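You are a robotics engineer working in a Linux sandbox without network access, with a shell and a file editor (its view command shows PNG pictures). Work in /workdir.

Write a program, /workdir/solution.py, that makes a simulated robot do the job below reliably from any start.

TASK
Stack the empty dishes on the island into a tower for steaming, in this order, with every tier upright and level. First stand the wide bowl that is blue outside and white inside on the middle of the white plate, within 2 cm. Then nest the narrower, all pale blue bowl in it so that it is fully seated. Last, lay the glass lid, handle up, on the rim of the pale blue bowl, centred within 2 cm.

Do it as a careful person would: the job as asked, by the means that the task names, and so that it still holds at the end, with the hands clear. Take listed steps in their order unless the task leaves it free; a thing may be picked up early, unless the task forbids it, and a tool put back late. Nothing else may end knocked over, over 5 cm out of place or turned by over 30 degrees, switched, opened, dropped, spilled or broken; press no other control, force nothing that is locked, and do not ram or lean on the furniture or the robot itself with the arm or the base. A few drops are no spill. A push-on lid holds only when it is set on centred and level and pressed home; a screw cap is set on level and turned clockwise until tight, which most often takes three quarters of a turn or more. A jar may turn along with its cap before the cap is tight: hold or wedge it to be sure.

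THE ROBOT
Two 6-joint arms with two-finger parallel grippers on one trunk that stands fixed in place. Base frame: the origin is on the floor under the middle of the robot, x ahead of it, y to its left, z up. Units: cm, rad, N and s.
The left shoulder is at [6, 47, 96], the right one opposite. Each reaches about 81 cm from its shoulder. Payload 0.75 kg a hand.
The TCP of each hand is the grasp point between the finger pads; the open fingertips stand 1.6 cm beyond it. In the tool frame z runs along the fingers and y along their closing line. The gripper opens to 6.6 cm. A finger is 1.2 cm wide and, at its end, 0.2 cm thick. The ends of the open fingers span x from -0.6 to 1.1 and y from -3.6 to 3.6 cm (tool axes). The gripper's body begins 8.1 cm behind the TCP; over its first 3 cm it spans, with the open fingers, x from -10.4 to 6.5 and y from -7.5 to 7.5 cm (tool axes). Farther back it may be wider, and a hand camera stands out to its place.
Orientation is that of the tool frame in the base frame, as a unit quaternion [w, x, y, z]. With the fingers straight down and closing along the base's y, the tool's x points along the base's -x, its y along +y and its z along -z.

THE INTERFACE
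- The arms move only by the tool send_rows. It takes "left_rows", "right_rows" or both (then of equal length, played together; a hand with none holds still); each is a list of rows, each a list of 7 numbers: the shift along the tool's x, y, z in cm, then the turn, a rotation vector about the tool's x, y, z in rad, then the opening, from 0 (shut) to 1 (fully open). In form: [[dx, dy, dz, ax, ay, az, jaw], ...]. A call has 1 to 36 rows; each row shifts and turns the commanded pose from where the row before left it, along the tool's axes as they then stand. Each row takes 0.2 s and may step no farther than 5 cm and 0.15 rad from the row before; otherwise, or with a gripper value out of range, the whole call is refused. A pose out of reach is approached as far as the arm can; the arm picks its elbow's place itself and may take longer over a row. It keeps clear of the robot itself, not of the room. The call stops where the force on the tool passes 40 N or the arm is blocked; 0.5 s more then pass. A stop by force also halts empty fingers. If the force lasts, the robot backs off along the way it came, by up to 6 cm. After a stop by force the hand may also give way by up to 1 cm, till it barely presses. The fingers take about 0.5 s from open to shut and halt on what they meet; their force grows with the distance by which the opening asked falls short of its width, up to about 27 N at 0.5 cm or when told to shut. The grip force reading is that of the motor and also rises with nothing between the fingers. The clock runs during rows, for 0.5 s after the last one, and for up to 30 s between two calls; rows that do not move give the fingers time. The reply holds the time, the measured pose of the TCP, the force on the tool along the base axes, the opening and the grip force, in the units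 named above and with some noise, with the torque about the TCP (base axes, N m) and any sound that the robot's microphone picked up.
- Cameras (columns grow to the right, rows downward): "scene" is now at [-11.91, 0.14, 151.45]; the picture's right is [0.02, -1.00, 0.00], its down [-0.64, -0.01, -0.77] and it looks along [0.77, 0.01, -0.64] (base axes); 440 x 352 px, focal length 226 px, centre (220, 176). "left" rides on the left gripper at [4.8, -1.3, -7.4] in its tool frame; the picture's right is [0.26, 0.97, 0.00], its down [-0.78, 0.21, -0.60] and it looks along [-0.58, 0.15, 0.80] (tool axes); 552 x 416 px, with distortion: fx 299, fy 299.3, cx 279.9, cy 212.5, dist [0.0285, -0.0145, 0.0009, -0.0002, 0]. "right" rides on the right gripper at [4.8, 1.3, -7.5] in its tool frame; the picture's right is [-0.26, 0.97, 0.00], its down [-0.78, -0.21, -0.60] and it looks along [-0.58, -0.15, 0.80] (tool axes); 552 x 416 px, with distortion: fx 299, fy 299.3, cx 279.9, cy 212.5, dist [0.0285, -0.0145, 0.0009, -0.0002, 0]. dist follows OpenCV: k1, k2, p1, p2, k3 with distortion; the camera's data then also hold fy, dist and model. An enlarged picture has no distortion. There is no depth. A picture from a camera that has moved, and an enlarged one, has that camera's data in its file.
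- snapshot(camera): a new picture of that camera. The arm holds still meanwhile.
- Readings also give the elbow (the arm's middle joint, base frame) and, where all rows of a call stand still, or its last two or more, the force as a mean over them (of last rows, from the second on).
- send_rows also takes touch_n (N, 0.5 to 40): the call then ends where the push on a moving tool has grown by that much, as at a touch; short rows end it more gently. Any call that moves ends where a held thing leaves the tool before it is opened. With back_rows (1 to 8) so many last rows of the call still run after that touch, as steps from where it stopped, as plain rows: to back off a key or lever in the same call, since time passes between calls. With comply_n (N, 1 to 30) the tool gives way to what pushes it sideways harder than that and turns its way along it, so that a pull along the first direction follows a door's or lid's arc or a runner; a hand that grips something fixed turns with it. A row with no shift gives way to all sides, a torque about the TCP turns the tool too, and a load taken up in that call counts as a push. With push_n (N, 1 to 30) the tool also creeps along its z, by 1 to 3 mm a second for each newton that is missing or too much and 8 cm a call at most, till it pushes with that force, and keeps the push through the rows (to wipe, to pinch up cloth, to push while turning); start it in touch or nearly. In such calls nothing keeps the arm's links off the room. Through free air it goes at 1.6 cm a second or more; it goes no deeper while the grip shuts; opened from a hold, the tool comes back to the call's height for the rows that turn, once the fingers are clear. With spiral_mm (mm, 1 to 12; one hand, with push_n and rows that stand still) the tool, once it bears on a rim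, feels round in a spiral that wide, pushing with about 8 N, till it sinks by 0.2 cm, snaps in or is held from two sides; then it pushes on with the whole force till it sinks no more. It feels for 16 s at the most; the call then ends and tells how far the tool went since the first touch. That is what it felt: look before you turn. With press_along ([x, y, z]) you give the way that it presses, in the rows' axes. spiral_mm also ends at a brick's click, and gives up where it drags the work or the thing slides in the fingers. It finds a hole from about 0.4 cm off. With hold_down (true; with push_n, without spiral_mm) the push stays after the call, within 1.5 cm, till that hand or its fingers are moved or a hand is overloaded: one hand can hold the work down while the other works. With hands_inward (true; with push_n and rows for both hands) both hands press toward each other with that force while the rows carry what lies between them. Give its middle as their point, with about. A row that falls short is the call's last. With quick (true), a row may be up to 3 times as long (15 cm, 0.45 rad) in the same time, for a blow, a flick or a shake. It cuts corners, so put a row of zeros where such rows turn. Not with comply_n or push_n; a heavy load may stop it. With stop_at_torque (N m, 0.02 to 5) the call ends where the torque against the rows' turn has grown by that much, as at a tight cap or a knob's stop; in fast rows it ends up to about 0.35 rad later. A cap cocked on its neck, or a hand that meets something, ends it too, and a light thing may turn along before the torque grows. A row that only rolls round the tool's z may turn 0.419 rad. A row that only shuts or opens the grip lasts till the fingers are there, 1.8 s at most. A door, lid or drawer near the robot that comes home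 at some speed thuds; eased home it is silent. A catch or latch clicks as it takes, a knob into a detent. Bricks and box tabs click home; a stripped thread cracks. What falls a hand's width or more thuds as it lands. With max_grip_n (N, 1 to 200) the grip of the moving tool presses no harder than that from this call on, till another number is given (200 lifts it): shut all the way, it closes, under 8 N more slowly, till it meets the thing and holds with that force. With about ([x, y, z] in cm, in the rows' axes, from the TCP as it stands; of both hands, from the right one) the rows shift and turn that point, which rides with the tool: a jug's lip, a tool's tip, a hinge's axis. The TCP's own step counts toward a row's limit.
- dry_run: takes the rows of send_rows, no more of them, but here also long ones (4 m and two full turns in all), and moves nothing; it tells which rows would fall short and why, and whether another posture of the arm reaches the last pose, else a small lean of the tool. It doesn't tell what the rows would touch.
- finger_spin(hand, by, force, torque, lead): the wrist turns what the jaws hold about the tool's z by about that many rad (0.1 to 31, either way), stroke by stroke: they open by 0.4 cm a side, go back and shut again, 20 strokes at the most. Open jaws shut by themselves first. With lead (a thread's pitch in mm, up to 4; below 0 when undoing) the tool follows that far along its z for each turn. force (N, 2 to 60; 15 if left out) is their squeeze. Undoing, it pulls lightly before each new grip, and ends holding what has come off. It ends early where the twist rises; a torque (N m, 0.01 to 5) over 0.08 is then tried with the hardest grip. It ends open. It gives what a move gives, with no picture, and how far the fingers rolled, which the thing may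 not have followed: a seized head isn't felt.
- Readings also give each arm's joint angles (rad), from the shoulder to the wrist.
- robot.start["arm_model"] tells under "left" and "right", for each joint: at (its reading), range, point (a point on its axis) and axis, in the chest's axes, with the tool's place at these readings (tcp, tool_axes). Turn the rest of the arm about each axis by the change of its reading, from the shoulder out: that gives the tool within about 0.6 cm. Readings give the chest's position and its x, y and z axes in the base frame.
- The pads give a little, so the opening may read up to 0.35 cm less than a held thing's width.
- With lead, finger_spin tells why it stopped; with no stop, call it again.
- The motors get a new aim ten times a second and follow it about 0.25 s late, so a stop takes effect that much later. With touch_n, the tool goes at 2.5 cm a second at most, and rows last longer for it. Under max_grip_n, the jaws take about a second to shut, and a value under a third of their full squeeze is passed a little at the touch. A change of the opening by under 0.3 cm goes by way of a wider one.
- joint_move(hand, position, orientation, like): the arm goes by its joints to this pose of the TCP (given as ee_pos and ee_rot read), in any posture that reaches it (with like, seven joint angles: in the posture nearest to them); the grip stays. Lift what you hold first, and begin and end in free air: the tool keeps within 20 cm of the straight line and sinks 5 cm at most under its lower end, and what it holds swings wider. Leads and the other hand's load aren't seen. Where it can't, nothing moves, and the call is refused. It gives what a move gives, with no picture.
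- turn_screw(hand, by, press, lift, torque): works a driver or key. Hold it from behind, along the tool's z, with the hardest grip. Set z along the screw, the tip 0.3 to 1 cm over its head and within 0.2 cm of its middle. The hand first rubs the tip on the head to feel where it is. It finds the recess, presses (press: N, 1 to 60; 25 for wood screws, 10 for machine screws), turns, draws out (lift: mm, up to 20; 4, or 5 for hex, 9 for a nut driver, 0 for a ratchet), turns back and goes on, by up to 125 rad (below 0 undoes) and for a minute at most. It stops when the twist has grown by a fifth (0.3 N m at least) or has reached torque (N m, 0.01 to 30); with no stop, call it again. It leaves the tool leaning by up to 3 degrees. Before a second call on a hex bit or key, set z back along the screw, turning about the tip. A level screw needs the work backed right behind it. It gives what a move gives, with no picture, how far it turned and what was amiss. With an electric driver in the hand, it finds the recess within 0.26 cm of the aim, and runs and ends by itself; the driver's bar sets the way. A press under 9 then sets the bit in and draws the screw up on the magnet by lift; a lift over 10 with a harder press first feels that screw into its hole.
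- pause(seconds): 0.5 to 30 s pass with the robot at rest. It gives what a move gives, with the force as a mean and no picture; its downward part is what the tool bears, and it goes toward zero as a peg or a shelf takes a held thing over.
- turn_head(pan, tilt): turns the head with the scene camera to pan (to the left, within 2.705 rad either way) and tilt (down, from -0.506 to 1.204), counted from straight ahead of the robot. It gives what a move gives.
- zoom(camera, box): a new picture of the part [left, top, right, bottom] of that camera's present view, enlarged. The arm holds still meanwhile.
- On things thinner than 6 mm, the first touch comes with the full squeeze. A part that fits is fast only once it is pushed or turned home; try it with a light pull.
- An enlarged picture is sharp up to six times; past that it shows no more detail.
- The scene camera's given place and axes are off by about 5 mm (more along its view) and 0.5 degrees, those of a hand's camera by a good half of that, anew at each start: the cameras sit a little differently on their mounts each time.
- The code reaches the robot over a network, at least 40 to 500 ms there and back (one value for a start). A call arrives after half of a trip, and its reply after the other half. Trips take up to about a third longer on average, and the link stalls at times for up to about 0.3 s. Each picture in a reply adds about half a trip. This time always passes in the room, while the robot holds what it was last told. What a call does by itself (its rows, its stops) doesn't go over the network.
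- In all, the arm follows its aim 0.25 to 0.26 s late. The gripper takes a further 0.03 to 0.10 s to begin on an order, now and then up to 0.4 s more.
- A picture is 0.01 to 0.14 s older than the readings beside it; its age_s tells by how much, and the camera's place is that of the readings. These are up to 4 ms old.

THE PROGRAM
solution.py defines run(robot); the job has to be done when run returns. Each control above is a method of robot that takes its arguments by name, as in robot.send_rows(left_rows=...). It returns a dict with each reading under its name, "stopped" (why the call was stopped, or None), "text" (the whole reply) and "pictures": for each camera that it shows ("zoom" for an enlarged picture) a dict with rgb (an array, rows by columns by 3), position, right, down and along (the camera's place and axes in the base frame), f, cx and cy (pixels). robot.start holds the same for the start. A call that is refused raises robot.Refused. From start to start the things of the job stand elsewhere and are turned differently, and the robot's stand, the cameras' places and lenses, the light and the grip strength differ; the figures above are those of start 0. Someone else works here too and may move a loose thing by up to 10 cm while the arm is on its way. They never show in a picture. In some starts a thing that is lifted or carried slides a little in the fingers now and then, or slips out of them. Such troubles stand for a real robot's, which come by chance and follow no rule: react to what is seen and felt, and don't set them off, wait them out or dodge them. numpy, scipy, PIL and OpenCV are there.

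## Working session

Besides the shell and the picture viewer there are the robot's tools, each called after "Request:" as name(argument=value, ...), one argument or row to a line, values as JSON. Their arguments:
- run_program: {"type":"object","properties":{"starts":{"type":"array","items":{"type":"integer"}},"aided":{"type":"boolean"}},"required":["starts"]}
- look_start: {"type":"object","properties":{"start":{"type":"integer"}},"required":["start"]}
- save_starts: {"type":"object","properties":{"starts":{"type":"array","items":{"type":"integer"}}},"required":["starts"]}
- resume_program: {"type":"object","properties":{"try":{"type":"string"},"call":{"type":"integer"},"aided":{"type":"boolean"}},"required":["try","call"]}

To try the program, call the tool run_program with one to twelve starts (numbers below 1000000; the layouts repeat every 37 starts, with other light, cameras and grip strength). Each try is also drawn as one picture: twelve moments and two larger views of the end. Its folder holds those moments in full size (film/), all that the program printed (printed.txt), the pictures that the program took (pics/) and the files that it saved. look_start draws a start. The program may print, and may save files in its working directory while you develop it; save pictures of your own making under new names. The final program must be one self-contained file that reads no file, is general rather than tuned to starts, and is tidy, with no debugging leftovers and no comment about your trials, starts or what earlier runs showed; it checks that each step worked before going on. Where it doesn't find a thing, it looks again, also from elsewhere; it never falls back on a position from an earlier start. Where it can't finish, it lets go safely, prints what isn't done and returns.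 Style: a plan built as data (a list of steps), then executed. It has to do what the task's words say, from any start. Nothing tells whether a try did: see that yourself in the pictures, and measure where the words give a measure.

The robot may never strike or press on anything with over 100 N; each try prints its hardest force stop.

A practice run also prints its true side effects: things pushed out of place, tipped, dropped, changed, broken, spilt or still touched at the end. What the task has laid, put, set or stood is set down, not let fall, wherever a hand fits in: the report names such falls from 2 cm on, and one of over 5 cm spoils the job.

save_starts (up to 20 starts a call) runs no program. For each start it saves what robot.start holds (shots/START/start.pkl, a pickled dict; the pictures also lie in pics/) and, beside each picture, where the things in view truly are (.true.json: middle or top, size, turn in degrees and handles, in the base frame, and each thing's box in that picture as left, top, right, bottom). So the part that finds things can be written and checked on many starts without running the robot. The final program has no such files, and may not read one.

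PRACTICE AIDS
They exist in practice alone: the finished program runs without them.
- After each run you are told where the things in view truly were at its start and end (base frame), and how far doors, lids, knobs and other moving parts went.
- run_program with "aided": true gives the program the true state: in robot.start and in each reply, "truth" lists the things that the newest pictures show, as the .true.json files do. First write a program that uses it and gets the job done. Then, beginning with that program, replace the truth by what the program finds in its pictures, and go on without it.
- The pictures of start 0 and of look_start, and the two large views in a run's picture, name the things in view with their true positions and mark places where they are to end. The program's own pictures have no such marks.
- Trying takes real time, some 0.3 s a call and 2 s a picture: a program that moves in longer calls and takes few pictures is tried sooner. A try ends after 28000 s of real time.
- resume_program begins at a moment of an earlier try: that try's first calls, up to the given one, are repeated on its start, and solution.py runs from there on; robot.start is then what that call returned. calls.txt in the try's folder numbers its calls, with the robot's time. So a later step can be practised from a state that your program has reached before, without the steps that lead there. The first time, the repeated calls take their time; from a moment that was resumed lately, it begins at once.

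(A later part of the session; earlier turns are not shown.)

```bash
cd /workdir; cat dev/p5_fit.py dev/x5_aided.py dev/x6_task.py
```

```text
# ---------------------------------------------------------------------------- fitting a dish to a picture

class View:
    """A picture without distortion, with its camera."""

    def __init__(self, picture):
        self.eye = np.array(picture["position"], float)
        self.axes = np.array([picture["right"], picture["down"], picture["along"]], float)
        self.f, self.centre = picture["f"], np.array([picture["cx"], picture["cy"]])
        self.rgb = picture["rgb"].astype(np.float32)
        self.size = np.array(self.rgb.shape[1::-1])

    def depth(self, points):
        return (points - self.eye) @ self.axes[2]

    def pixels(self, points):
        local = (points - self.eye) @ self.axes.T
        return self.centre + self.f * local[..., :2] / np.maximum(local[..., 2:], 1e-3)

    def holds(self, pixels):
        return ((pixels > 2) & (pixels < self.size - 3)).all(-1)

    @cached_property
    def gradients(self):
        """Squares and product (xx, xy, yy) of the colour gradient."""
        smooth = cv2.GaussianBlur(self.rgb, (0, 0), 0.8)
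        gx, gy = (cv2.Sobel(smooth, cv2.CV_32F, *order, scale=1 / 8) for order in ((1, 0), (0, 1)))
        return np.dstack([(gx * gx).mean(2), (gx * gy).mean(2), (gy * gy).mean(2)])


def sample(image, pixels):
    grid = pixels.reshape(len(pixels), -1, 2).astype(np.float32)
    values = cv2.remap(image, grid, None, cv2.INTER_LINEAR)
    return values.reshape(pixels.shape[:-1] + image.shape[2:])


def circle(radius, height, count=120):
    return radius * heading(np.linspace(0, 2 * np.pi, count, endpoint=False)) + height * UP


def walled_off(points, eye, dish, pose):
    """Which points the wall of a dish hides from an eye."""
    rays = points[:, None] + np.arange(0.5, 30, 0.25)[:, None] * unit(eye - points)[:, None]
    local = (rays - pose.p) @ pose.R
    radii, heights = np.transpose(dish.outline)
    inside = np.hypot(local[..., 0], local[..., 1]) < np.interp(local[..., 2], heights, radii, left=0)
    return (np.diff(inside) & (local[:, 1:, 2] < heights[-1] + 0.4)).any(1)


def edges(view, dish, pose, spacing=5.0):
    """Points of a dish that should show as edges, and the edges' directions in the picture."""
    body = pose.points(np.vstack([circle(*level) for level in dish.outline]))
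    body = body[view.depth(body) > 1.0]
    loops = [pose.points(circle(*ring)) for ring in dish.rings]
    if len(body) > 2:
        loops.append(body[cv2.convexHull(view.pixels(body).astype(np.float32), returnPoints=False)[:, 0]])
    points, directions = [], []
    for number, loop in enumerate(loops):
        loop = np.vstack([loop, loop[:1]])
        pixels = np.clip(view.pixels(loop), -view.size, 2 * view.size)
        run = np.r_[0, np.linalg.norm(np.diff(pixels, axis=0), axis=1).cumsum()]
        at = np.arange(0, run[-1], spacing)[:, None] + [-2, 0, 2]
        spots = np.stack([np.interp(at, run, axis, period=run[-1]) for axis in loop.T], -1)
        seen = view.holds(view.pixels(spots[:, 1])) & (view.depth(spots[:, 1]) > 1.5)
        if number < len(dish.rings) and dish.rings[number][1] < dish.outline[-1][1] - 1:
            seen &= ~walled_off(spots[:, 1], view.eye, dish, pose)
        points.append(spots[seen, 1])
        directions.append(unit(view.pixels(spots[seen, 2]) - view.pixels(spots[seen, 0])))
    return np.vstack(points or [np.zeros((0, 3))]), np.vstack(directions or [np.zeros((0, 2))])


def edge_profiles(view, pixels, along, across, reach):
    """How much the picture looks like an edge running `along`, and how steep it is, out to `reach` pixels across."""
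    offsets = np.arange(-reach, reach + 1.0)[:, None, None] * across[:, None, None]
    xx, xy, yy = np.moveaxis(sample(view.gradients, pixels[:, None, None] + offsets
                                    + np.arange(-6, 7, 1.5)[:, None] * along[:, None, None]), -1, 0)
    nx, ny = across.T[:, :, None, None]
    steep = np.maximum(nx * nx * xx + 2 * nx * ny * xy + ny * ny * yy, 0)
    straight = (steep - 3 * (xx + yy - steep)) / (xx + yy + 2.0)
    return np.maximum(straight, -0.5).mean(-1), np.sqrt(steep).mean(-1)


def edge_peaks(straight, steep):
    """Likely edges in the profiles: the profile's number, the offset in pixels and a weight."""
    before, here, after = steep[:, :-2], steep[:, 1:-1], steep[:, 2:]
    row, column = np.nonzero((here > before) & (here >= after) & (straight[:, 1:-1] > 0.2))
    before, here, after = before[row, column], here[row, column], after[row, column]
    offset = column + 1 - steep.shape[1] // 2 + 0.5 * (before - after) / (before - 2 * here + after)
    return row, offset, straight[row, column + 1]


@dataclass
class Fit:
    pose: Pose
    support: float             # share of the edges in view that the picture bears out
    count: int                 # number of edge points in view
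    doubt: np.ndarray = None   # covariance of the shift (x, y, z) and the tilt (about x, y)


def fit_dish(view, dish, guess, spread, pivot=None, balls=None, others=()):
    """The pose of a dish that best explains the edges in a view.

    `spread` tells how far it may be from the guess: shifted in x, y, z and tilted about x, y round `pivot`.
    `balls` (an arm) and `others` (pairs of dish and pose) hide parts of it.
    """
    pivot = guess.p if pivot is None else pivot
    spread = np.array(spread, float) + 1e-4
    rng = np.random.default_rng(0)
    state = np.zeros(5)

    def posed(state):
        shift, tilt = np.split(state * spread, [3])
        R = turn([*tilt, 0.0])
        return Pose(pivot + shift + R @ (guess.p - pivot), R @ guess.R)

    for narrowing in (2.5, 1.0, 0.4, 0.0, 0.0):
        pose = posed(state)
        points, along = edges(view, dish, pose)
        seen = np.ones(len(points), bool)
        if balls is not None and len(points):
            seen &= ~hidden(points, view.eye, *balls)
        for other, other_pose in others:
            seen &= ~walled_off(points, view.eye, other, other_pose)
        if seen.sum() < 15:
            return Fit(guess, 0.0, 0)
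        points, along = points[seen], along[seen]
        across, pixels = along[:, ::-1] * [1, -1], view.pixels(points)
        local = pose.inverse().points(points)
        slopes = np.stack([((view.pixels(posed(state + 0.01 * d).points(local)) - pixels) * across).sum(1) / 0.01
                           for d in np.eye(5)], 1)
        reach = int(np.clip(narrowing * np.percentile(np.linalg.norm(slopes, axis=1), 80), 5, 90))
        row, offset, weight = edge_peaks(*edge_profiles(view, pixels, along, across, reach))
        if len(row) < 15:
            return Fit(guess, 0.0, len(points))
        slack = 1.0 + reach / 25

        def agreement(steps):
            """For each step of the state and each peak, how well the peak fits."""
            return weight * np.exp(-0.5 * ((steps @ slopes[row].T - offset) / slack) ** 2)

        steps = np.zeros((1, 5))
        if narrowing:
            picks = rng.choice(len(row), (1500, 2 + (spread > 0.01).sum() // 2), p=weight / weight.sum())
            A = slopes[row[picks]]
            wanted = np.swapaxes(A, 1, 2) @ offset[picks][..., None] - 4 * state[:, None]
            steps = np.vstack([steps, np.linalg.solve(np.swapaxes(A, 1, 2) @ A + 4 * np.eye(5), wanted)[..., 0]])
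        for keep in (20, 20, 20, 20, 1, 1):
            best = np.maximum.reduceat(agreement(steps), np.flatnonzero(np.diff(row, prepend=-1)), axis=1)
            steps = steps[np.argsort(PRIOR * ((state + steps) ** 2).sum(1) - best.sum(1))[:keep]]
            A = np.swapaxes(agreement(steps)[..., None] * slopes[row], 1, 2) / (2 * PRIOR * slack ** 2)
            normal = A @ slopes[row] + np.eye(5)
            steps = np.linalg.solve(normal, (A @ offset - state)[..., None])[..., 0]
        state = state + steps[0]
    borne_out = np.unique(row[np.abs(slopes[row] @ steps[0] - offset) < 2.0])
    return Fit(posed(state), len(borne_out) / len(points), len(points), np.linalg.inv(normal[0]) * np.outer(spread, spread))

PRIOR = 1.5

import pickle, sys
np.set_printoptions(precision=2, suppress=True, linewidth=200)
TRUE = {PLATE:'side plate', WIDE:'cereal bowl', PALE:'pale blue serving bowl', LID:'saucepan lid'}
class Spy:
    def __init__(s, robot):
        s.robot=robot; s.start=robot.start; s.Refused=robot.Refused; s.T={}; s.log=[]; s.last=robot.start; s.n=0; s.tag=''; s.out=open('log.txt','w'); s.note(robot.start)
    def note(s, r):
        for t in r.get('truth') or []:
            if 'centre' in t: s.T[t['name']] = t
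        if 'left_ee_pos' in r: s.last = r
        if r.get('stopped'): s.say('STOP', r['stopped'])
        for cam, pic in r.get('pictures', {}).items():
            s.log.append(dict(tag=s.tag, cam=cam, n=s.n, pic=pic, T=dict(s.T), r={k:v for k,v in s.last.items() if k not in ('pictures','text','truth','arm_model')}))
        return r
    def say(s, *a): print(s.n, '%.0fs'%s.last['t'], *a, file=s.out, flush=True)
    def __getattr__(s, name):
        def call(**kw):
            s.n += 1
            return s.note(getattr(s.robot, name)(**kw))
        return call
    def foot(s, d):
        t = s.T[TRUE[d]]; return np.array(t['centre'], float) - d.height/2*UP
    def tilt(s, d): return s.T[TRUE[d]].get('tilt')
    def tell(s): return ' '.join(f"{TRUE[d][:4]}{s.foot(d)}t{s.tilt(d)}" for d in DISHES)
    def save(s):
        for e in s.log:
            e['pic'] = dict(e['pic']); e['pic']['rgb'] = cv2.imencode('.png', e['pic']['rgb'])[1]
        pickle.dump(s.log, open('log.pkl','wb'))

def run(robot):
    spy = Spy(robot)
    try: job(spy)
    finally: spy.save()

def job(b):
    arms = [Arm(b,'left'), Arm(b,'right')]
    for a in arms: a.swing(a.home)
    b.tag='scene'; scene = b.snapshot(camera='scene')['pictures']['scene']; eye = scene['position']
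    def zoom(P, half, tag):
        d = P-eye; z = d@scene['along']; u = np.array([scene['cx']+scene['f']*d@scene['right']/z, scene['cy']+scene['f']*d@scene['down']/z])
        w = max(440/12, half*scene['f']/z); h = w*0.8; u = np.clip(u,[w,h],[440-w,352-h]); b.tag=tag
        b.zoom(camera='scene', box=[float(u[0]-w),float(u[1]-h),float(u[0]+w),float(u[1]+h)])
    def hand(a, tag):
        b.tag=tag; b.zoom(camera=a.side, box=[0,0,552,416])
    for y in (22,-22): zoom(np.array([50,y,95.]), 38, 'tile')
    for d in DISHES: zoom(b.foot(d)+d.height/2*UP, 14, 'rest_'+TRUE[d][:4])
    b.say('START', b.tell())
    front = min(b.foot(d)[0] for d in DISHES) - 1
    def others(d): return {k: upright(b.foot(k)) for k in DISHES if k is not d}
    def rel(a, d):
        return (a.pose.inverse() @ Pose(b.foot(d)+d.height/2*UP, np.eye(3))).p
    def transfer(d, c, base):
        a = c.arm; k = TRUE[d][:4]
        b.say('CARRY', k, a.side, 'cost %.1f lean %.0f'%(c.cost, np.degrees(np.arcsin(c.grip.R[1,2]))), c.start.p, c.end.p)
        g = c.start @ c.grip; pre = backed_off(d, g)
        a.opening = FULL_OPENING if d is LID else APPROACH_OPENING
        high = pre.shifted(max(0, 110-pre.p[2])*UP)
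        for i in range(30):
            if np.isfinite(a.strain(high)): break
            high = high.shifted(unit(flat(a.shoulder-high.p))*0.7)
        a.swing(high); a.reach(pre, 2)
        zoom(c.start.p+d.height/2*UP, 14, 'pre_'+k); hand(a, 'preh_'+k)
        if gap(b.foot(d), c.start.p) > .3:
            b.say('MOVED before grip', b.tell()); a.line(high); a.swing(a.home); return False
        a.reach(g, 1); hand(a, 'ath_'+k)
        if gap(b.foot(d), c.start.p) > 1:
            b.say('MOVED at grip', b.tell()); a.line(pre); a.line(high); a.swing(a.home); return False
        b.say(' at', a.pose.p-g.p, b.foot(d)-c.start.p)
        a.open_to(0); hand(a, 'shuth_'+k)
        nom = (c.grip.inverse() @ Pose(d.height/2*UP, np.eye(3))).p
        b.say(' shut', a.width, b.foot(d)-c.start.p, b.tilt(d), 'rel', rel(a,d)-nom)
        up = (c.height-c.start.p[2])*UP
        a.reach(g.shifted(up), 1, .5); hand(a, 'lifth_'+k)
        b.say(' lift', a.width, b.foot(d)-c.start.p-up, b.tilt(d), 'rel', rel(a,d)-nom)
        def lost():
            if d.width[0] < a.width < d.width[1]: return False
            b.say('LOST', a.width, b.tell()); a.open_to(d.loose); a.line(a.pose.shifted(4*UP)); a.swing(a.home); zoom(b.foot(d), 16, 'lost_'+k); b.say('   ', b.tell()); return True
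        if lost(): return False
        e = c.end @ c.grip
        a.reach(e.shifted((c.height-c.end.p[2])*UP), 1.5, .4)
        zoom(c.end.p+(c.height-c.end.p[2])*UP, 14, 'hover_'+k); hand(a, 'hoverh_'+k)
        b.say(' hover', a.width, b.foot(d)-c.end.p, b.tilt(d), 'rel', rel(a,d)-nom)
        if lost(): return False
        end = c.end.p if base is None else b.foot(base)+base.seat*UP
        if gap(end, c.end.p) > .3: b.say('BASE MOVED', b.tell())
        e = a.pose.shifted(end-b.foot(d))
        a.reach(e.shifted((c.height-c.end.p[2])*UP), 1.5, .4)
        a.reach(e.shifted(1.3*UP), 0.8)
        zoom(end+2*UP, 14, 'low_'+k); hand(a, 'lowh_'+k)
        b.say(' low', a.width, b.foot(d)-end, b.tilt(d), 'rel', rel(a,d)-nom)
        if lost(): return False
        e = a.pose.shifted(end-b.foot(d))
        a.line(e.shifted(-0.8*UP), 0.4, pressing=True)
        zoom(end+2*UP, 14, 'down_'+k)
        b.say(' down', a.width, a.pose.p-e.p, b.foot(d)-end, b.tilt(d), 'rel', rel(a,d)-nom, np.degrees(a.lead))
        a.line(a.pose)
        a.open_to(d.loose)
        b.tag='x'; b.snapshot(camera='scene')
        b.say(' open', a.pose.p-e.p, b.foot(d)-end, b.tilt(d))
        p = a.pose
        out = -p.R[:,2] if d is LID else c.end.R @ heading(0., np.pi/2-d.flare)
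        for dist in (1.5, 3.5): a.line(p.shifted(dist*out), 0.7)
        high = a.pose.shifted(4*UP-3*p.R[:,2])
        for i in range(30):
            if np.isfinite(a.strain(high)): break
            high = high.shifted(unit(flat(a.shoulder-high.p))*0.7)
        a.line(high); a.swing(a.home)
        zoom(end+d.height/2*UP, 14, 'end_'+k)
        b.say(' end', b.foot(d)-end, b.tilt(d), b.tell())
        return True
    for base, d in zip(DISHES, DISHES[1:]):
        for attempt in range(4):
            b.tag='x'; b.snapshot(camera='scene')
            end = b.foot(base)+base.seat*UP
            if gap(b.foot(d), end) < 1: break
            if b.tilt(d) > 15: b.say('TIPPED', b.tell()); return
            c = plan_carry(arms, d, b.foot(d), end, others(d), eye)
            if c: transfer(d, c, base); continue
            spots = [np.array([x,y,COUNTER_Z]) for x in np.arange(front, front+20, 2) for y in np.arange(-20,21,2.)]
            spots = [p for p in spots if all(gap(p,o.p) > k.radius+d.radius+2 for k,o in others(d).items())]
            spots.sort(key=lambda p: max(gap(p,a.shoulder) for a in arms))
            for p in spots[:10]:
                c = plan_carry(arms, d, b.foot(d), p, others(d), eye); c2 = plan_carry(arms, d, p, end, others(d), eye)
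                if c and c2: break
            else:
                b.say('NO PLAN', b.tell()); return
            transfer(d, c, None)
    b.say('DONE', b.tell())
```

```bash
cd /workdir; cat dev/sheet.py dev/vlib.py dev/v1.py dev/v2.py dev/t_plan.py dev/x7.py; ls runs; ls runs/009_start1; nproc; free -g; cat runs/009_start1/log.txt | cut -c1-220
```

```text
import pickle,sys,numpy as np,cv2,re,glob
def load(d):
    L=pickle.load(open(d+'/log.pkl','rb'))
    for e in L:
        if e['pic']['rgb'].ndim<3: e['pic']['rgb']=cv2.imdecode(e['pic']['rgb'],cv2.IMREAD_COLOR)
        e['run']=d.split('/')[-1]
    return L
def sheet(ims, cols, out='/workdir/pics/z.png', size=(390,300), labels=None):
    ims=[cv2.resize(i,size,interpolation=cv2.INTER_AREA).copy() for i in ims]
    if labels:
        for i,l in zip(ims,labels): cv2.putText(i,l,(4,14),0,0.45,(0,0,0),3,cv2.LINE_AA); cv2.putText(i,l,(4,14),0,0.45,(255,255,0),1,cv2.LINE_AA)
    while len(ims)%cols: ims.append(np.zeros_like(ims[0]))
    cv2.imwrite(out,np.vstack([np.hstack(ims[i:i+cols]) for i in range(0,len(ims),cols)])[...,::-1])
if __name__=='__main__':
    L=[e for d in sorted(glob.glob(sys.argv[1])) for e in load(d) if re.search(sys.argv[2],e['tag'])]
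    w=int(sys.argv[4]) if len(sys.argv)>4 else 390
    sheet([e['pic']['rgb'] for e in L],int(sys.argv[3]),size=(w,int(w*.78)),labels=[f"{e['run'][4:]} {e['n']} {e['tag']}" for e in L])
import sys,glob,pickle,re,time,types,json
from sheet import load, sheet
exec(''.join(open('/workdir/dev/'+f).read() for f in ['p1_geom.py','p2_dishes.py','p3_arm.py','p4_plan.py','p5_fit.py']))
np.set_printoptions(precision=2,suppress=True,linewidth=200)
TRUE = {PLATE:'side plate', WIDE:'cereal bowl', PALE:'pale blue serving bowl', LID:'saucepan lid'}
KEY = {v[:4]:k for k,v in TRUE.items()}
RB=types.SimpleNamespace(start=pickle.load(open('/workdir/shots/0/start.pkl','rb')))
ARMS={s:Arm(RB,s) for s in ('left','right')}
def tfoot(e,d): return np.array(e['T'][TRUE[d]]['centre'],float)-d.height/2*UP
def armat(e,side):
    a=ARMS[side]; a.reading=e['r']; return a
def draw(view,dish,pose,im=None,col=(255,0,0),scale=2,balls=None,others=()):
    if im is None: im=cv2.resize(view.rgb.astype(np.uint8),None,fx=scale,fy=scale,interpolation=cv2.INTER_CUBIC)
    P,_=edges(view,dish,pose)
    seen=np.ones(len(P),bool)
    if balls is not None and len(P): seen&=~hidden(P,view.eye,*balls)
    for o,op in others: seen&=~walled_off(P,view.eye,o,op)
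    for u in view.pixels(P[seen]): cv2.circle(im,tuple(int(x*16) for x in (u+.5)*scale-.5),20,col,-1,cv2.LINE_AA,4)
    return im
from vlib import *
L=[e for e in load('../runs/005_start11') if e['tag'].endswith('z')]
K={'wide':WIDE,'pale':PALE,'lid':LID,'plate':PLATE}
ims=[];lab=[]
for e in L:
    d=K[re.match('[a-z]+',e['tag']).group()]
    if e['tag'] in('lid0z','plate0z','plate25z'): continue
    v=View(e['pic']); a=armat(e,'right' if d in (WIDE,LID) else 'left'); B=a.balls(a.pose,6.6)
    B=(B[0][10:][B[1][10:]<2.3],B[1][10:][B[1][10:]<2.3])
    t0=time.time(); g=upright(tfoot(e,d))
    f=fit_dish(v,d,g,[1,1,1,.07,.07],g.p+d.height*UP)
    print(e['tag'],f.pose.p-g.p,np.degrees(turn_vector(f.pose.R)),round(f.support,2),f.count,'%.2fs'%(time.time()-t0))
    ims.append(draw(v,d,f.pose)); lab.append(e['tag'])
sheet(ims,3,size=(600,453),labels=lab)
from vlib import *
ims=[];lab=[]
for run in sys.argv[1:]:
  for e in load('../runs/'+run):
    m=re.match('(preh|ath|shuth|lifth|hoverh)_(....)',e['tag'])
    if not m: continue
    d=KEY[m.group(2)]; v=View(e['pic'])
    side=min(ARMS,key=lambda s: np.linalg.norm(np.array(e['r'][s+'_ee_pos'])-v.eye)); a=armat(e,side)
    hb=hand_balls(a.width)[6:]; hb=hb[hb[:,2]>-8]; B=(a.pose.points(hb[:,:3]),hb[:,3])
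    g=upright(tfoot(e,d)); top=np.array([0,0,d.height])
    f=fit_dish(v,d,g,[1,1,1,.08,.08],g.p+top,B)
    print(run[4:],e['n'],e['tag'].ljust(12),side[0],f.pose.points(top[None]/2)[0]-g.p-top/2,np.degrees(turn_vector(f.pose.R))[:2],e['T'][TRUE[d]]['tilt'],round(f.support,2),f.count)
    if m.group(1) in ('preh','ath','lifth') and run[-1]!='0': ims.append(draw(v,d,f.pose,balls=B)); lab.append(f"{e['n']} {e['tag']}")
sheet(ims[:20],5,size=(340,256),labels=lab[:20])
import json,pickle,time,types
exec(''.join(open(f).read() for f in ['p1_geom.py','p2_dishes.py','p3_arm.py','p4_plan.py']))
np.set_printoptions(precision=1,suppress=True)
N={PLATE:'side plate',WIDE:'cereal bowl',PALE:'pale blue serving bowl',LID:'saucepan lid'}
for s in range(37):
    T={}
    for c in ['scene','left','right']:
        for t in json.load(open(f'../shots/{s}/pics/000_{c}.true.json'))['things']: T[t['name']]=t
    rb=types.SimpleNamespace(start=pickle.load(open(f'../shots/{s}/start.pkl','rb')))
    arms=[Arm(rb,'left'),Arm(rb,'right')]
    W={d:upright([*T[n]['centre'][:2],COUNTER_Z]) for d,n in N.items()}
    o=[];t0=time.time()
    for base,d in zip(DISHES,DISHES[1:]):
        end=W[base].p+base.seat*UP
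        c=plan_carry(arms,d,W[d].p,end,{k:v for k,v in W.items() if k is not d},rb.start['pictures']['scene']['position'])
        if c: o.append('%s %.1f lean%3.0f yaw%4.0f%5.0f h%.0f'%(c.arm.side[0],c.cost,np.degrees(np.arcsin(c.grip.R[1,2])),np.degrees(turn_vector(c.start.R)[2]),np.degrees(turn_vector(c.end.R)[2]),c.height))
        else: o.append('NONE')
        W[d]=upright(end)
    print(s,' | '.join(o),'%.1f'%(time.time()-t0))
print(arms[0].home, arms[0].upper,arms[0].fore,arms[0].hand)

def run(robot):
    b = Spy(robot)
    a = Arm(b,'right'); Arm(b,'left').swing(Arm(b,'left').home)
    global PLAY
    for bend in (0.7,0.5,0.4,0.3,0.2):
        q0 = np.array([0.75, 0.42+bend/2, -bend, 0, 1.0, 0])
        for i in range(4):
            if a.follow(np.linspace(a.joints(a.pose), q0, 12)[1:]): break
        o=[]
        for n in (6,2):
          for ds,de in ((1,1),(-1,-1),(1,-1),(-1,1)):
            q=a.joints(a.pose); d=np.array([0,ds*.03,de*.05,0,ds*.03+de*.05,0])
            ok=a.follow(np.linspace(q,q+d,n+1)[1:])
            f=np.array(a.reading['right_ft_force']); o.append('%s%.0f,%.0f'%('' if ok else 'STOP ',f@heading(q[0]),f[2]))
        b.say('B',bend, ' | '.join(o))
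002_start1
004_start4
005_start11
006_start4
007_start11
008_start11
008_start20
009_start0
009_start1
009_start2
010_start1
010_start26
010_start4
calls.txt
film
film.png
log.pkl
log.txt
pics
printed.txt
solution.py
2
               total        used        free      shared  buff/cache   available
Mem:               3           0           3           0           0           3
Swap:              0           0           0
9 12s START side[66.9 10.3 91.4]t0 cere[ 47.4 -14.6  91.4]t0 pale[53.   28.6  91.45]t0 sauc[ 69.  -11.4  91.4]t0
10 12s CARRY cere left cost 1.8 lean -45 [ 47.4 -14.6  91.4] [66.9 10.3 92. ]
20 29s  at [ 0.04 -0.08  0.02] [0. 0. 0.]
22 30s  shut 1.19 [-1.1 -1.1  0.2] 4 rel [ 0.79 -1.54 -0.44]
23 33s STOP stopped in row 6 (left hand): the force on the tool passed its limit at 40 N (the readings are from after the stop); the commanded pose is now the measured one
24 33s  lift 1.2 [-0.5 -1.  -2.1] 17 rel [ 0.95 -0.72  1.03]
25 34s STOP stopped in row 3 (left hand): the force on the tool passed its limit at 40 N (the readings are from after the stop); the commanded pose is now the measured one
27 34s  hover 1.19 [-19.3 -24.5   0.2] 15 rel [ 0.83 -0.8   0.96]
28 37s STOP stopped in row 3 (left hand): the force on the tool passed its limit at 40 N (the readings are from after the stop); the commanded pose is now the measured one
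29 45s STOP stopped in row 36 (left hand): the force on the tool passed its limit at 40 N (the readings are from after the stop); the commanded pose is now the measured one
31 45s  low 1.12 [-1.3 -2.2  0.8] 6 rel [-0.04 -1.29  0.72]
33 48s  down 1.11 [-0.56 -1.18 -0.56] [-0.6 -1.2 -0.2] 6 rel [-0.23 -1.36  0.58] [ 1.13 -1.02 -0.78  0.08 -0.68  1.06]
36 51s  open [-0.58 -1.33 -0.75] [-1.4 -1.9 -0.4] 3
41 61s  end [-1.3 -1.2 -0.3] 5 side[74.6 20.4 91.4]t0 cere[65.6  9.1 91.7]t5 pale[53.   28.6  91.45]t0 sauc[ 69.  -11.4  91.4]t0
42 61s CARRY cere left cost 1.8 lean -40 [65.6  9.1 91.7] [74.6 20.4 92. ]
51 73s  at [ 0.14 -0.05  0.12] [0. 0. 0.]
53 75s  shut 1.11 [-0.7 -0.6  0.1] 7 rel [ 0.8  -0.74 -0.22]
54 77s STOP stopped in row 4 (left hand): the force on the tool passed its limit at 40 N (the readings are from after the stop); the commanded pose is now the measured one
55 77s  lift 1.02 [-1.  -0.2 -2.4] 18 rel [1.2  0.07 0.65]
56 78s STOP stopped in row 4 (left hand): the force on the tool passed its limit at 40 N (the readings are from after the stop); the commanded pose is now the measured one
58 78s  hover 1.02 [ -8.5 -10.    0.7] 17 rel [ 1.31 -0.05  0.65]
61 85s STOP stopped in row 4 (left hand): the force on the tool passed its limit at 40 N (the readings are from after the stop); the commanded pose is now the measured one
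67 92s  low 0.93 [-3.2  0.7  2. ] 18 rel [0.85 0.09 0.52]
69 96s  down 1.07 [-1.8   0.48 -0.44] [-1.8  0.   0.6] 10 rel [ 0.5  -0.56 -0.07] [-0.36 -3.43  4.44  0.88  3.17  0.71]
72 99s  open [-1.73  0.26 -1.01] [-0.9  0.   0. ] 0
77 108s  end [-0.9  0.   0. ] 0 side[74.6 20.4 91.4]t0 cere[73.7 20.4 92. ]t0 pale[53.   28.6  91.45]t0 sauc[ 69.  -11.4  91.4]t0
79 108s CARRY pale left cost 3.2 lean -55 [53.   28.6  91.45] [73.7 20.4 92.8]
88 120s  at [0.12 0.08 0.28] [ 0.2 -0.2  0. ]
90 122s  shut 0.96 [-0.7 -0.8  0.7] 19 rel [-0.69 -0.93 -0.58]
93 126s  lift 0.47 [ 0.2  -0.4   0.35] 19 rel [-0.57 -0.26  0.1 ]
96 132s STOP stopped in row 1 (left hand): the force on the tool passed its limit at 40 N (the readings are from after the stop); the commanded pose is now the measured one
98 132s  hover 0.46 [ 0.9  -0.5   5.65] 19 rel [-1.15 -0.52 -0.09]
100 134s STOP stopped in row 2 (left hand): the force on the tool passed its limit at 40 N (the readings are from after the stop); the commanded pose is now the measured one
101 136s STOP stopped in row 4 (left hand): the force on the tool passed its limit at 40 N (the readings are from after the stop); the commanded pose is now the measured one
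103 136s  low 0.46 [-0.1   0.1   4.45] 17 rel [-1.19 -0.54 -0.2 ]
105 140s  down 0.47 [0.45 0.04 0.56] [ 0.5  -0.3   0.75] 18 rel [-1.13 -0.82 -0.23] [-0.3  -0.7  -2.21 -0.11 -0.24  1.56]
108 143s  open [ 0.56 -0.08  0.78] [ 0.2  -0.1   0.15] 2
111 147s STOP stopped in row 4 (left hand): the force on the tool passed its limit at 40 N (the readings are from after the stop); the commanded pose is now the measured one
112 148s STOP stopped in row 3 (left hand): the force on the tool passed its limit at 40 N (the readings are from after the stop); the commanded pose is now the measured one
113 148s  end [ 0.2  -0.1   0.05] 0 side[74.6 20.4 91.4]t0 cere[73.8 20.4 92. ]t0 pale[73.9  20.3  92.85]t0 sauc[ 69.  -11.4  91.4]t0
115 148s CARRY sauc right cost 1.2 lean -50 [ 69.  -11.4  91.4] [46.4  0.  91.4]
123 160s  at [0.01 0.16 0.02] [0. 0. 0.]
125 162s  shut 3.69 [-0.1  0.1  0. ] 0 rel [0.5  0.03 0.03]
128 165s  lift 3.69 [-0.2  0.  -0.4] 1 rel [0.42 0.04 0.06]
129 166s STOP stopped in row 3 (right hand): the force on the tool passed its limit at 40 N (the readings are from after the stop); the commanded pose is now the measured one
131 166s  hover 3.69 [ 21.7 -11.3   1. ] 1 rel [ 0.71 -0.01  0.12]
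138 176s  low 3.69 [ 0.4 -0.1  2. ] 2 rel [ 0.13 -0.33 -0.01]
140 179s  down 3.69 [ 0.3  -0.01 -0.02] [ 0.2  0.  -0. ] 0 rel [ 0.18 -0.3  -0.11] [ 0.37 -1.39 -0.91 -0.19 -0.36 -0.38]
143 181s  open [ 0.25  0.04 -0.13] [ 0.2  0.  -0. ] 0
148 192s  end [ 0.2  0.  -0. ] 0 side[74.6 20.4 91.4]t0 cere[73.8 20.4 92. ]t0 pale[73.9  20.3  92.85]t0 sauc[46.6  0.  91.4]t0
149 192s CARRY sauc left cost 2.0 lean -60 [46.6  0.  91.4] [ 73.9  20.3 101.2]
161 207s  at [-0.09  0.08 -0.9 ] [-0.2 -0.5  0. ]
163 209s  shut 3.84 [-0.9 -1.6  0.6] 4 rel [-0.45 -1.65 -0.33]
166 214s  lift 3.87 [-0.4 -1.6  0.9] 5 rel [-0.88 -1.3  -0.26]
169 222s STOP stopped in row 2 (left hand): the force on the tool passed its limit at 40 N (the readings are from after the stop); the commanded pose is now the measured one
171 222s  hover 3.87 [ 0.3 -1.1  0.5] 6 rel [-0.6  -0.87  0.11]
172 224s STOP stopped in row 2 (left hand): the force on the tool passed its limit at 40 N (the readings are from after the stop); the commanded pose is now the measured one
173 226s STOP stopped in row 2 (left hand): the force on the tool passed its limit at 40 N (the readings are from after the stop); the commanded pose is now the measured one
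175 226s  low 3.87 [ 0.1 -0.3  0.5] 6 rel [-0.6  -0.87  0.17]
177 228s  down 3.87 [-0.07 -0.51  0.14] [-0.1 -0.6  0.1] 4 rel [-0.52 -0.92  0.18] [ 0.45  1.11 -1.88  0.33 -0.67  1.35]
180 230s  open [ 0.02 -0.31 -0.15] [-0.1 -0.4  0. ] 0
181 232s STOP stopped in row 3 (left hand): the force on the tool passed its limit at 40 N (the readings are from after the stop); the commanded pose is now the measured one
185 239s  end [-0.1 -0.3  0. ] 0 side[74.6 20.4 91.4]t0 cere[73.8 20.4 92. ]t0 pale[73.8  20.4  92.85]t0 sauc[ 73.8  20.  101.2]t0
186 239s DONE side[74.6 20.4 91.4]t0 cere[73.8 20.4 92. ]t0 pale[73.8  20.4  92.85]t0 sauc[ 73.8  20.  101.2]t0
```

View /workdir/runs/009_start2/film.png

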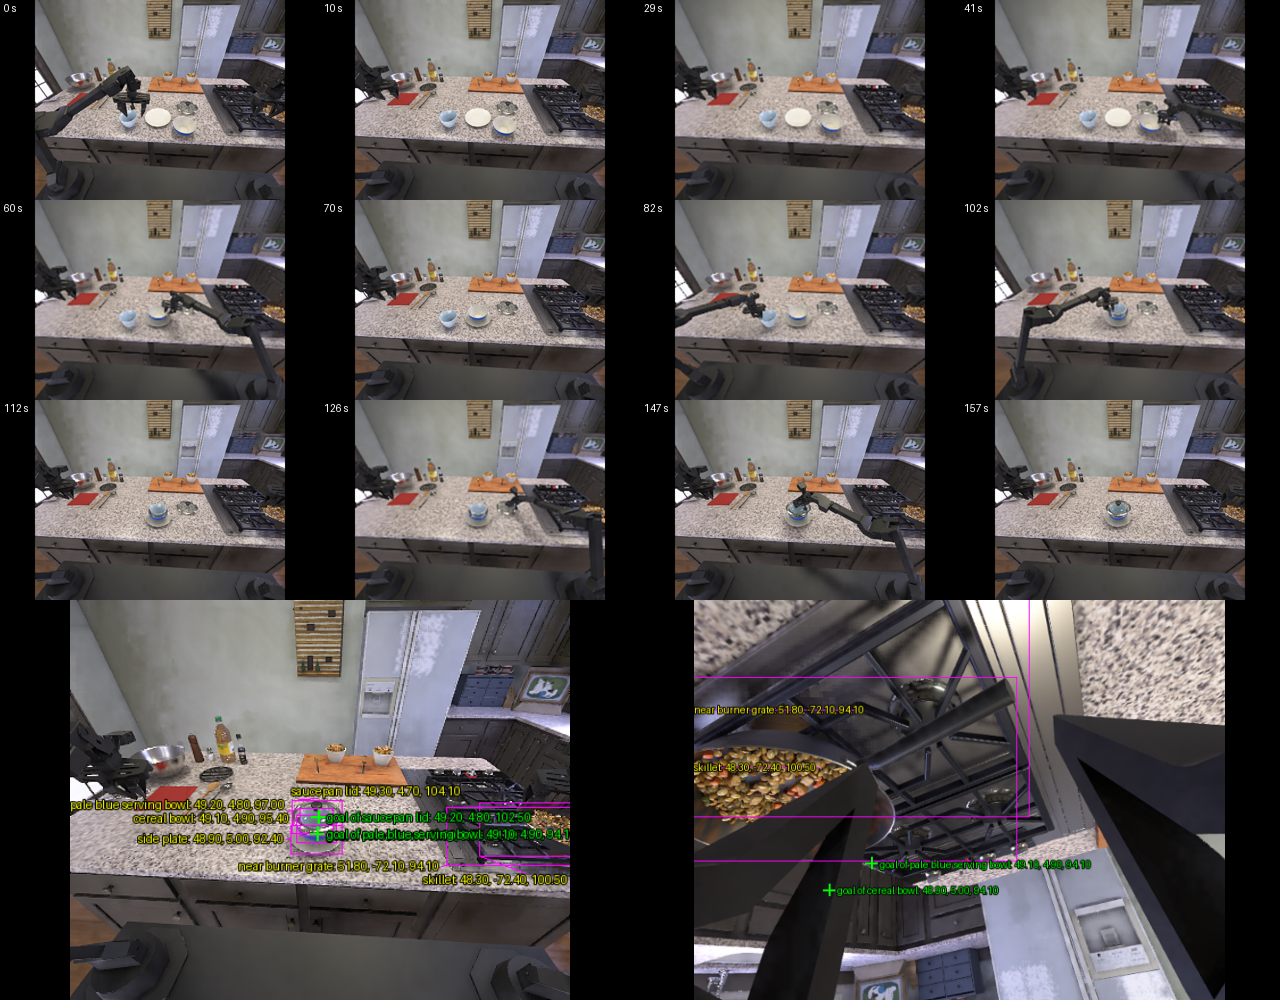

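```bash
cd /workdir; cat runs/009_start2/log.txt | cut -c1-200; cat runs/010_start26/log.txt; python3 dev/sheet.py 'runs/009_start2' '^(scene|tile|rest|pre_|hover_|low_|down_|end_)' 5 340
```

```text
9 8s START side[48.9  5.  91.4]t0 cere[ 37.9 -13.   91.4]t0 pale[41.9  25.   91.45]t0 sauc[ 63.  -19.4  91.4]t0
10 8s CARRY cere left cost 0.5 lean -10 [ 37.9 -13.   91.4] [48.9  5.  92. ]
17 21s MOVED before grip side[48.9  5.  91.4]t0 cere[ 40.9 -17.9  91.4]t0 pale[41.9  25.   91.45]t0 sauc[ 63.  -19.4  91.4]t0
20 29s CARRY cere right cost 0.6 lean 20 [ 40.9 -17.9  91.4] [48.9  5.  92. ]
28 39s  at [-0.03  0.13  0.13] [0. 0. 0.]
30 42s  shut 1.0 [-0.1  0.7  0. ] 0 rel [0.04 0.49 0.16]
33 44s  lift 0.99 [0.1 0.4 0.1] 1 rel [-0.1   0.45  0.08]
36 49s  hover 0.99 [0.3 0.5 3.5] 0 rel [-0.25  0.43  0.17]
42 54s  low 0.99 [-0.2 -0.1  1.2] 0 rel [-0.14  0.47  0.14]
44 57s  down 0.99 [0.05 0.08 0.19] [0.1 0.  0.2] 1 rel [-0.17  0.35  0.16] [-0.16 -1.59 -0.97  0.23 -0.53 -0.  ]
47 60s  open [0.11 0.17 0.15] [0.2 0.  0. ] 0
52 69s  end [0.2 0.  0. ] 0 side[48.9  5.  91.4]t0 cere[49.1  5.  92. ]t0 pale[41.9  25.   91.45]t0 sauc[ 63.  -19.4  91.4]t0
54 69s CARRY pale left cost 0.6 lean -15 [41.9  25.   91.45] [49.1  5.  92.8]
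62 79s  at [ 0.14  0.01 -0.05] [0. 0. 0.]
64 82s  shut 0.53 [0.2 0.  0. ] 1 rel [-0.18  0.16 -0.11]
66 85s  lift 0.5 [ 0.3   0.6  -0.55] 3 rel [-0.25  0.39  0.07]
69 89s  hover 0.5 [0.6  0.5  7.65] 4 rel [-0.37  0.42  0.23]
77 97s  low 0.5 [0.   0.1  1.35] 4 rel [-0.32  0.44  0.16]
79 99s  down 0.53 [ 0.03 -0.05 -0.31] [ 0.1  -0.2   0.05] 0 rel [-0.41  0.25 -0.1 ] [-0.14 -1.11 -0.65  0.01 -0.3   0.27]
82 102s  open [-0.05 -0.12 -0.29] [ 0.1  -0.2   0.05] 0
87 112s  end [ 0.1  -0.2   0.05] 0 side[48.9  5.  91.4]t0 cere[49.1  4.9 92. ]t0 pale[49.2   4.8  92.85]t0 sauc[ 63.  -19.4  91.4]t0
89 112s CARRY sauc right cost 1.0 lean -50 [ 63.  -19.4  91.4] [ 49.2   4.8 101.2]
99 124s  at [0.05 0.02 0.11] [0. 0. 0.]
101 126s  shut 3.69 [-0.1  0.1  0. ] 0 rel [0.24 0.2  0.05]
104 131s  lift 3.69 [-0.1 -0.1 -0.4] 1 rel [ 0.23  0.11 -0.02]
109 137s  hover 3.69 [ 0.  -0.1  1.9] 0 rel [ 0.17 -0.07 -0.03]
114 141s  low 3.69 [-0.1  0.   1.2] 0 rel [ 0.12 -0.03 -0.08]
116 144s  down 3.69 [ 0.11 -0.14  0.06] [ 0.1 -0.1  0. ] 0 rel [ 0.18  0.   -0.07] [-0.03  0.26 -0.21  0.01  0.26  0.13]
119 146s  open [ 0.21 -0.33  0.18] [ 0.1 -0.1  0. ] 0
124 157s  end [ 0.1 -0.1  0. ] 0 side[48.9  5.  91.4]t0 cere[49.1  4.9 92. ]t0 pale[49.2   4.8  92.85]t0 sauc[ 49.3   4.7 101.2]t0
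125 157s DONE side[48.9  5.  91.4]t0 cere[49.1  4.9 92. ]t0 pale[49.2   4.8  92.85]t0 sauc[ 49.3   4.7 101.2]t0
10 23s B 0.7 3,-9 | 0,6 | 31,6 | -27,-8 | 1,-9 | 5,7 | 31,7 | -28,-8
19 38s B 0.5 6,-8 | 6,8 | 36,8 | -32,-10 | 2,-9 | 5,8 | 36,8 | -31,-10
23 46s STOP stopped in row 5 (right hand): the force on the tool passed its limit at 40 N (the readings are from after the stop); the commanded pose is now the measured one
27 51s STOP stopped in row 2 (right hand): the force on the tool passed its limit at 40 N (the readings are from after the stop); the commanded pose is now the measured one
28 53s B 0.4 0,-9 | 6,8 | STOP 4,3 | -33,-12 | 2,-9 | 6,7 | STOP 19,7 | -24,-6
32 62s STOP stopped in row 6 (right hand): the force on the tool passed its limit at 40 N (the readings are from after the stop); the commanded pose is now the measured one
37 68s B 0.3 17,-2 | 1,7 | STOP -7,-2 | -34,-9 | 4,-8 | 4,7 | 35,8 | -34,-10
46 83s B 0.2 1,-8 | -25,-5 | 37,8 | -26,-9 | 1,-8 | -23,-5 | 30,5 | -15,-1
```

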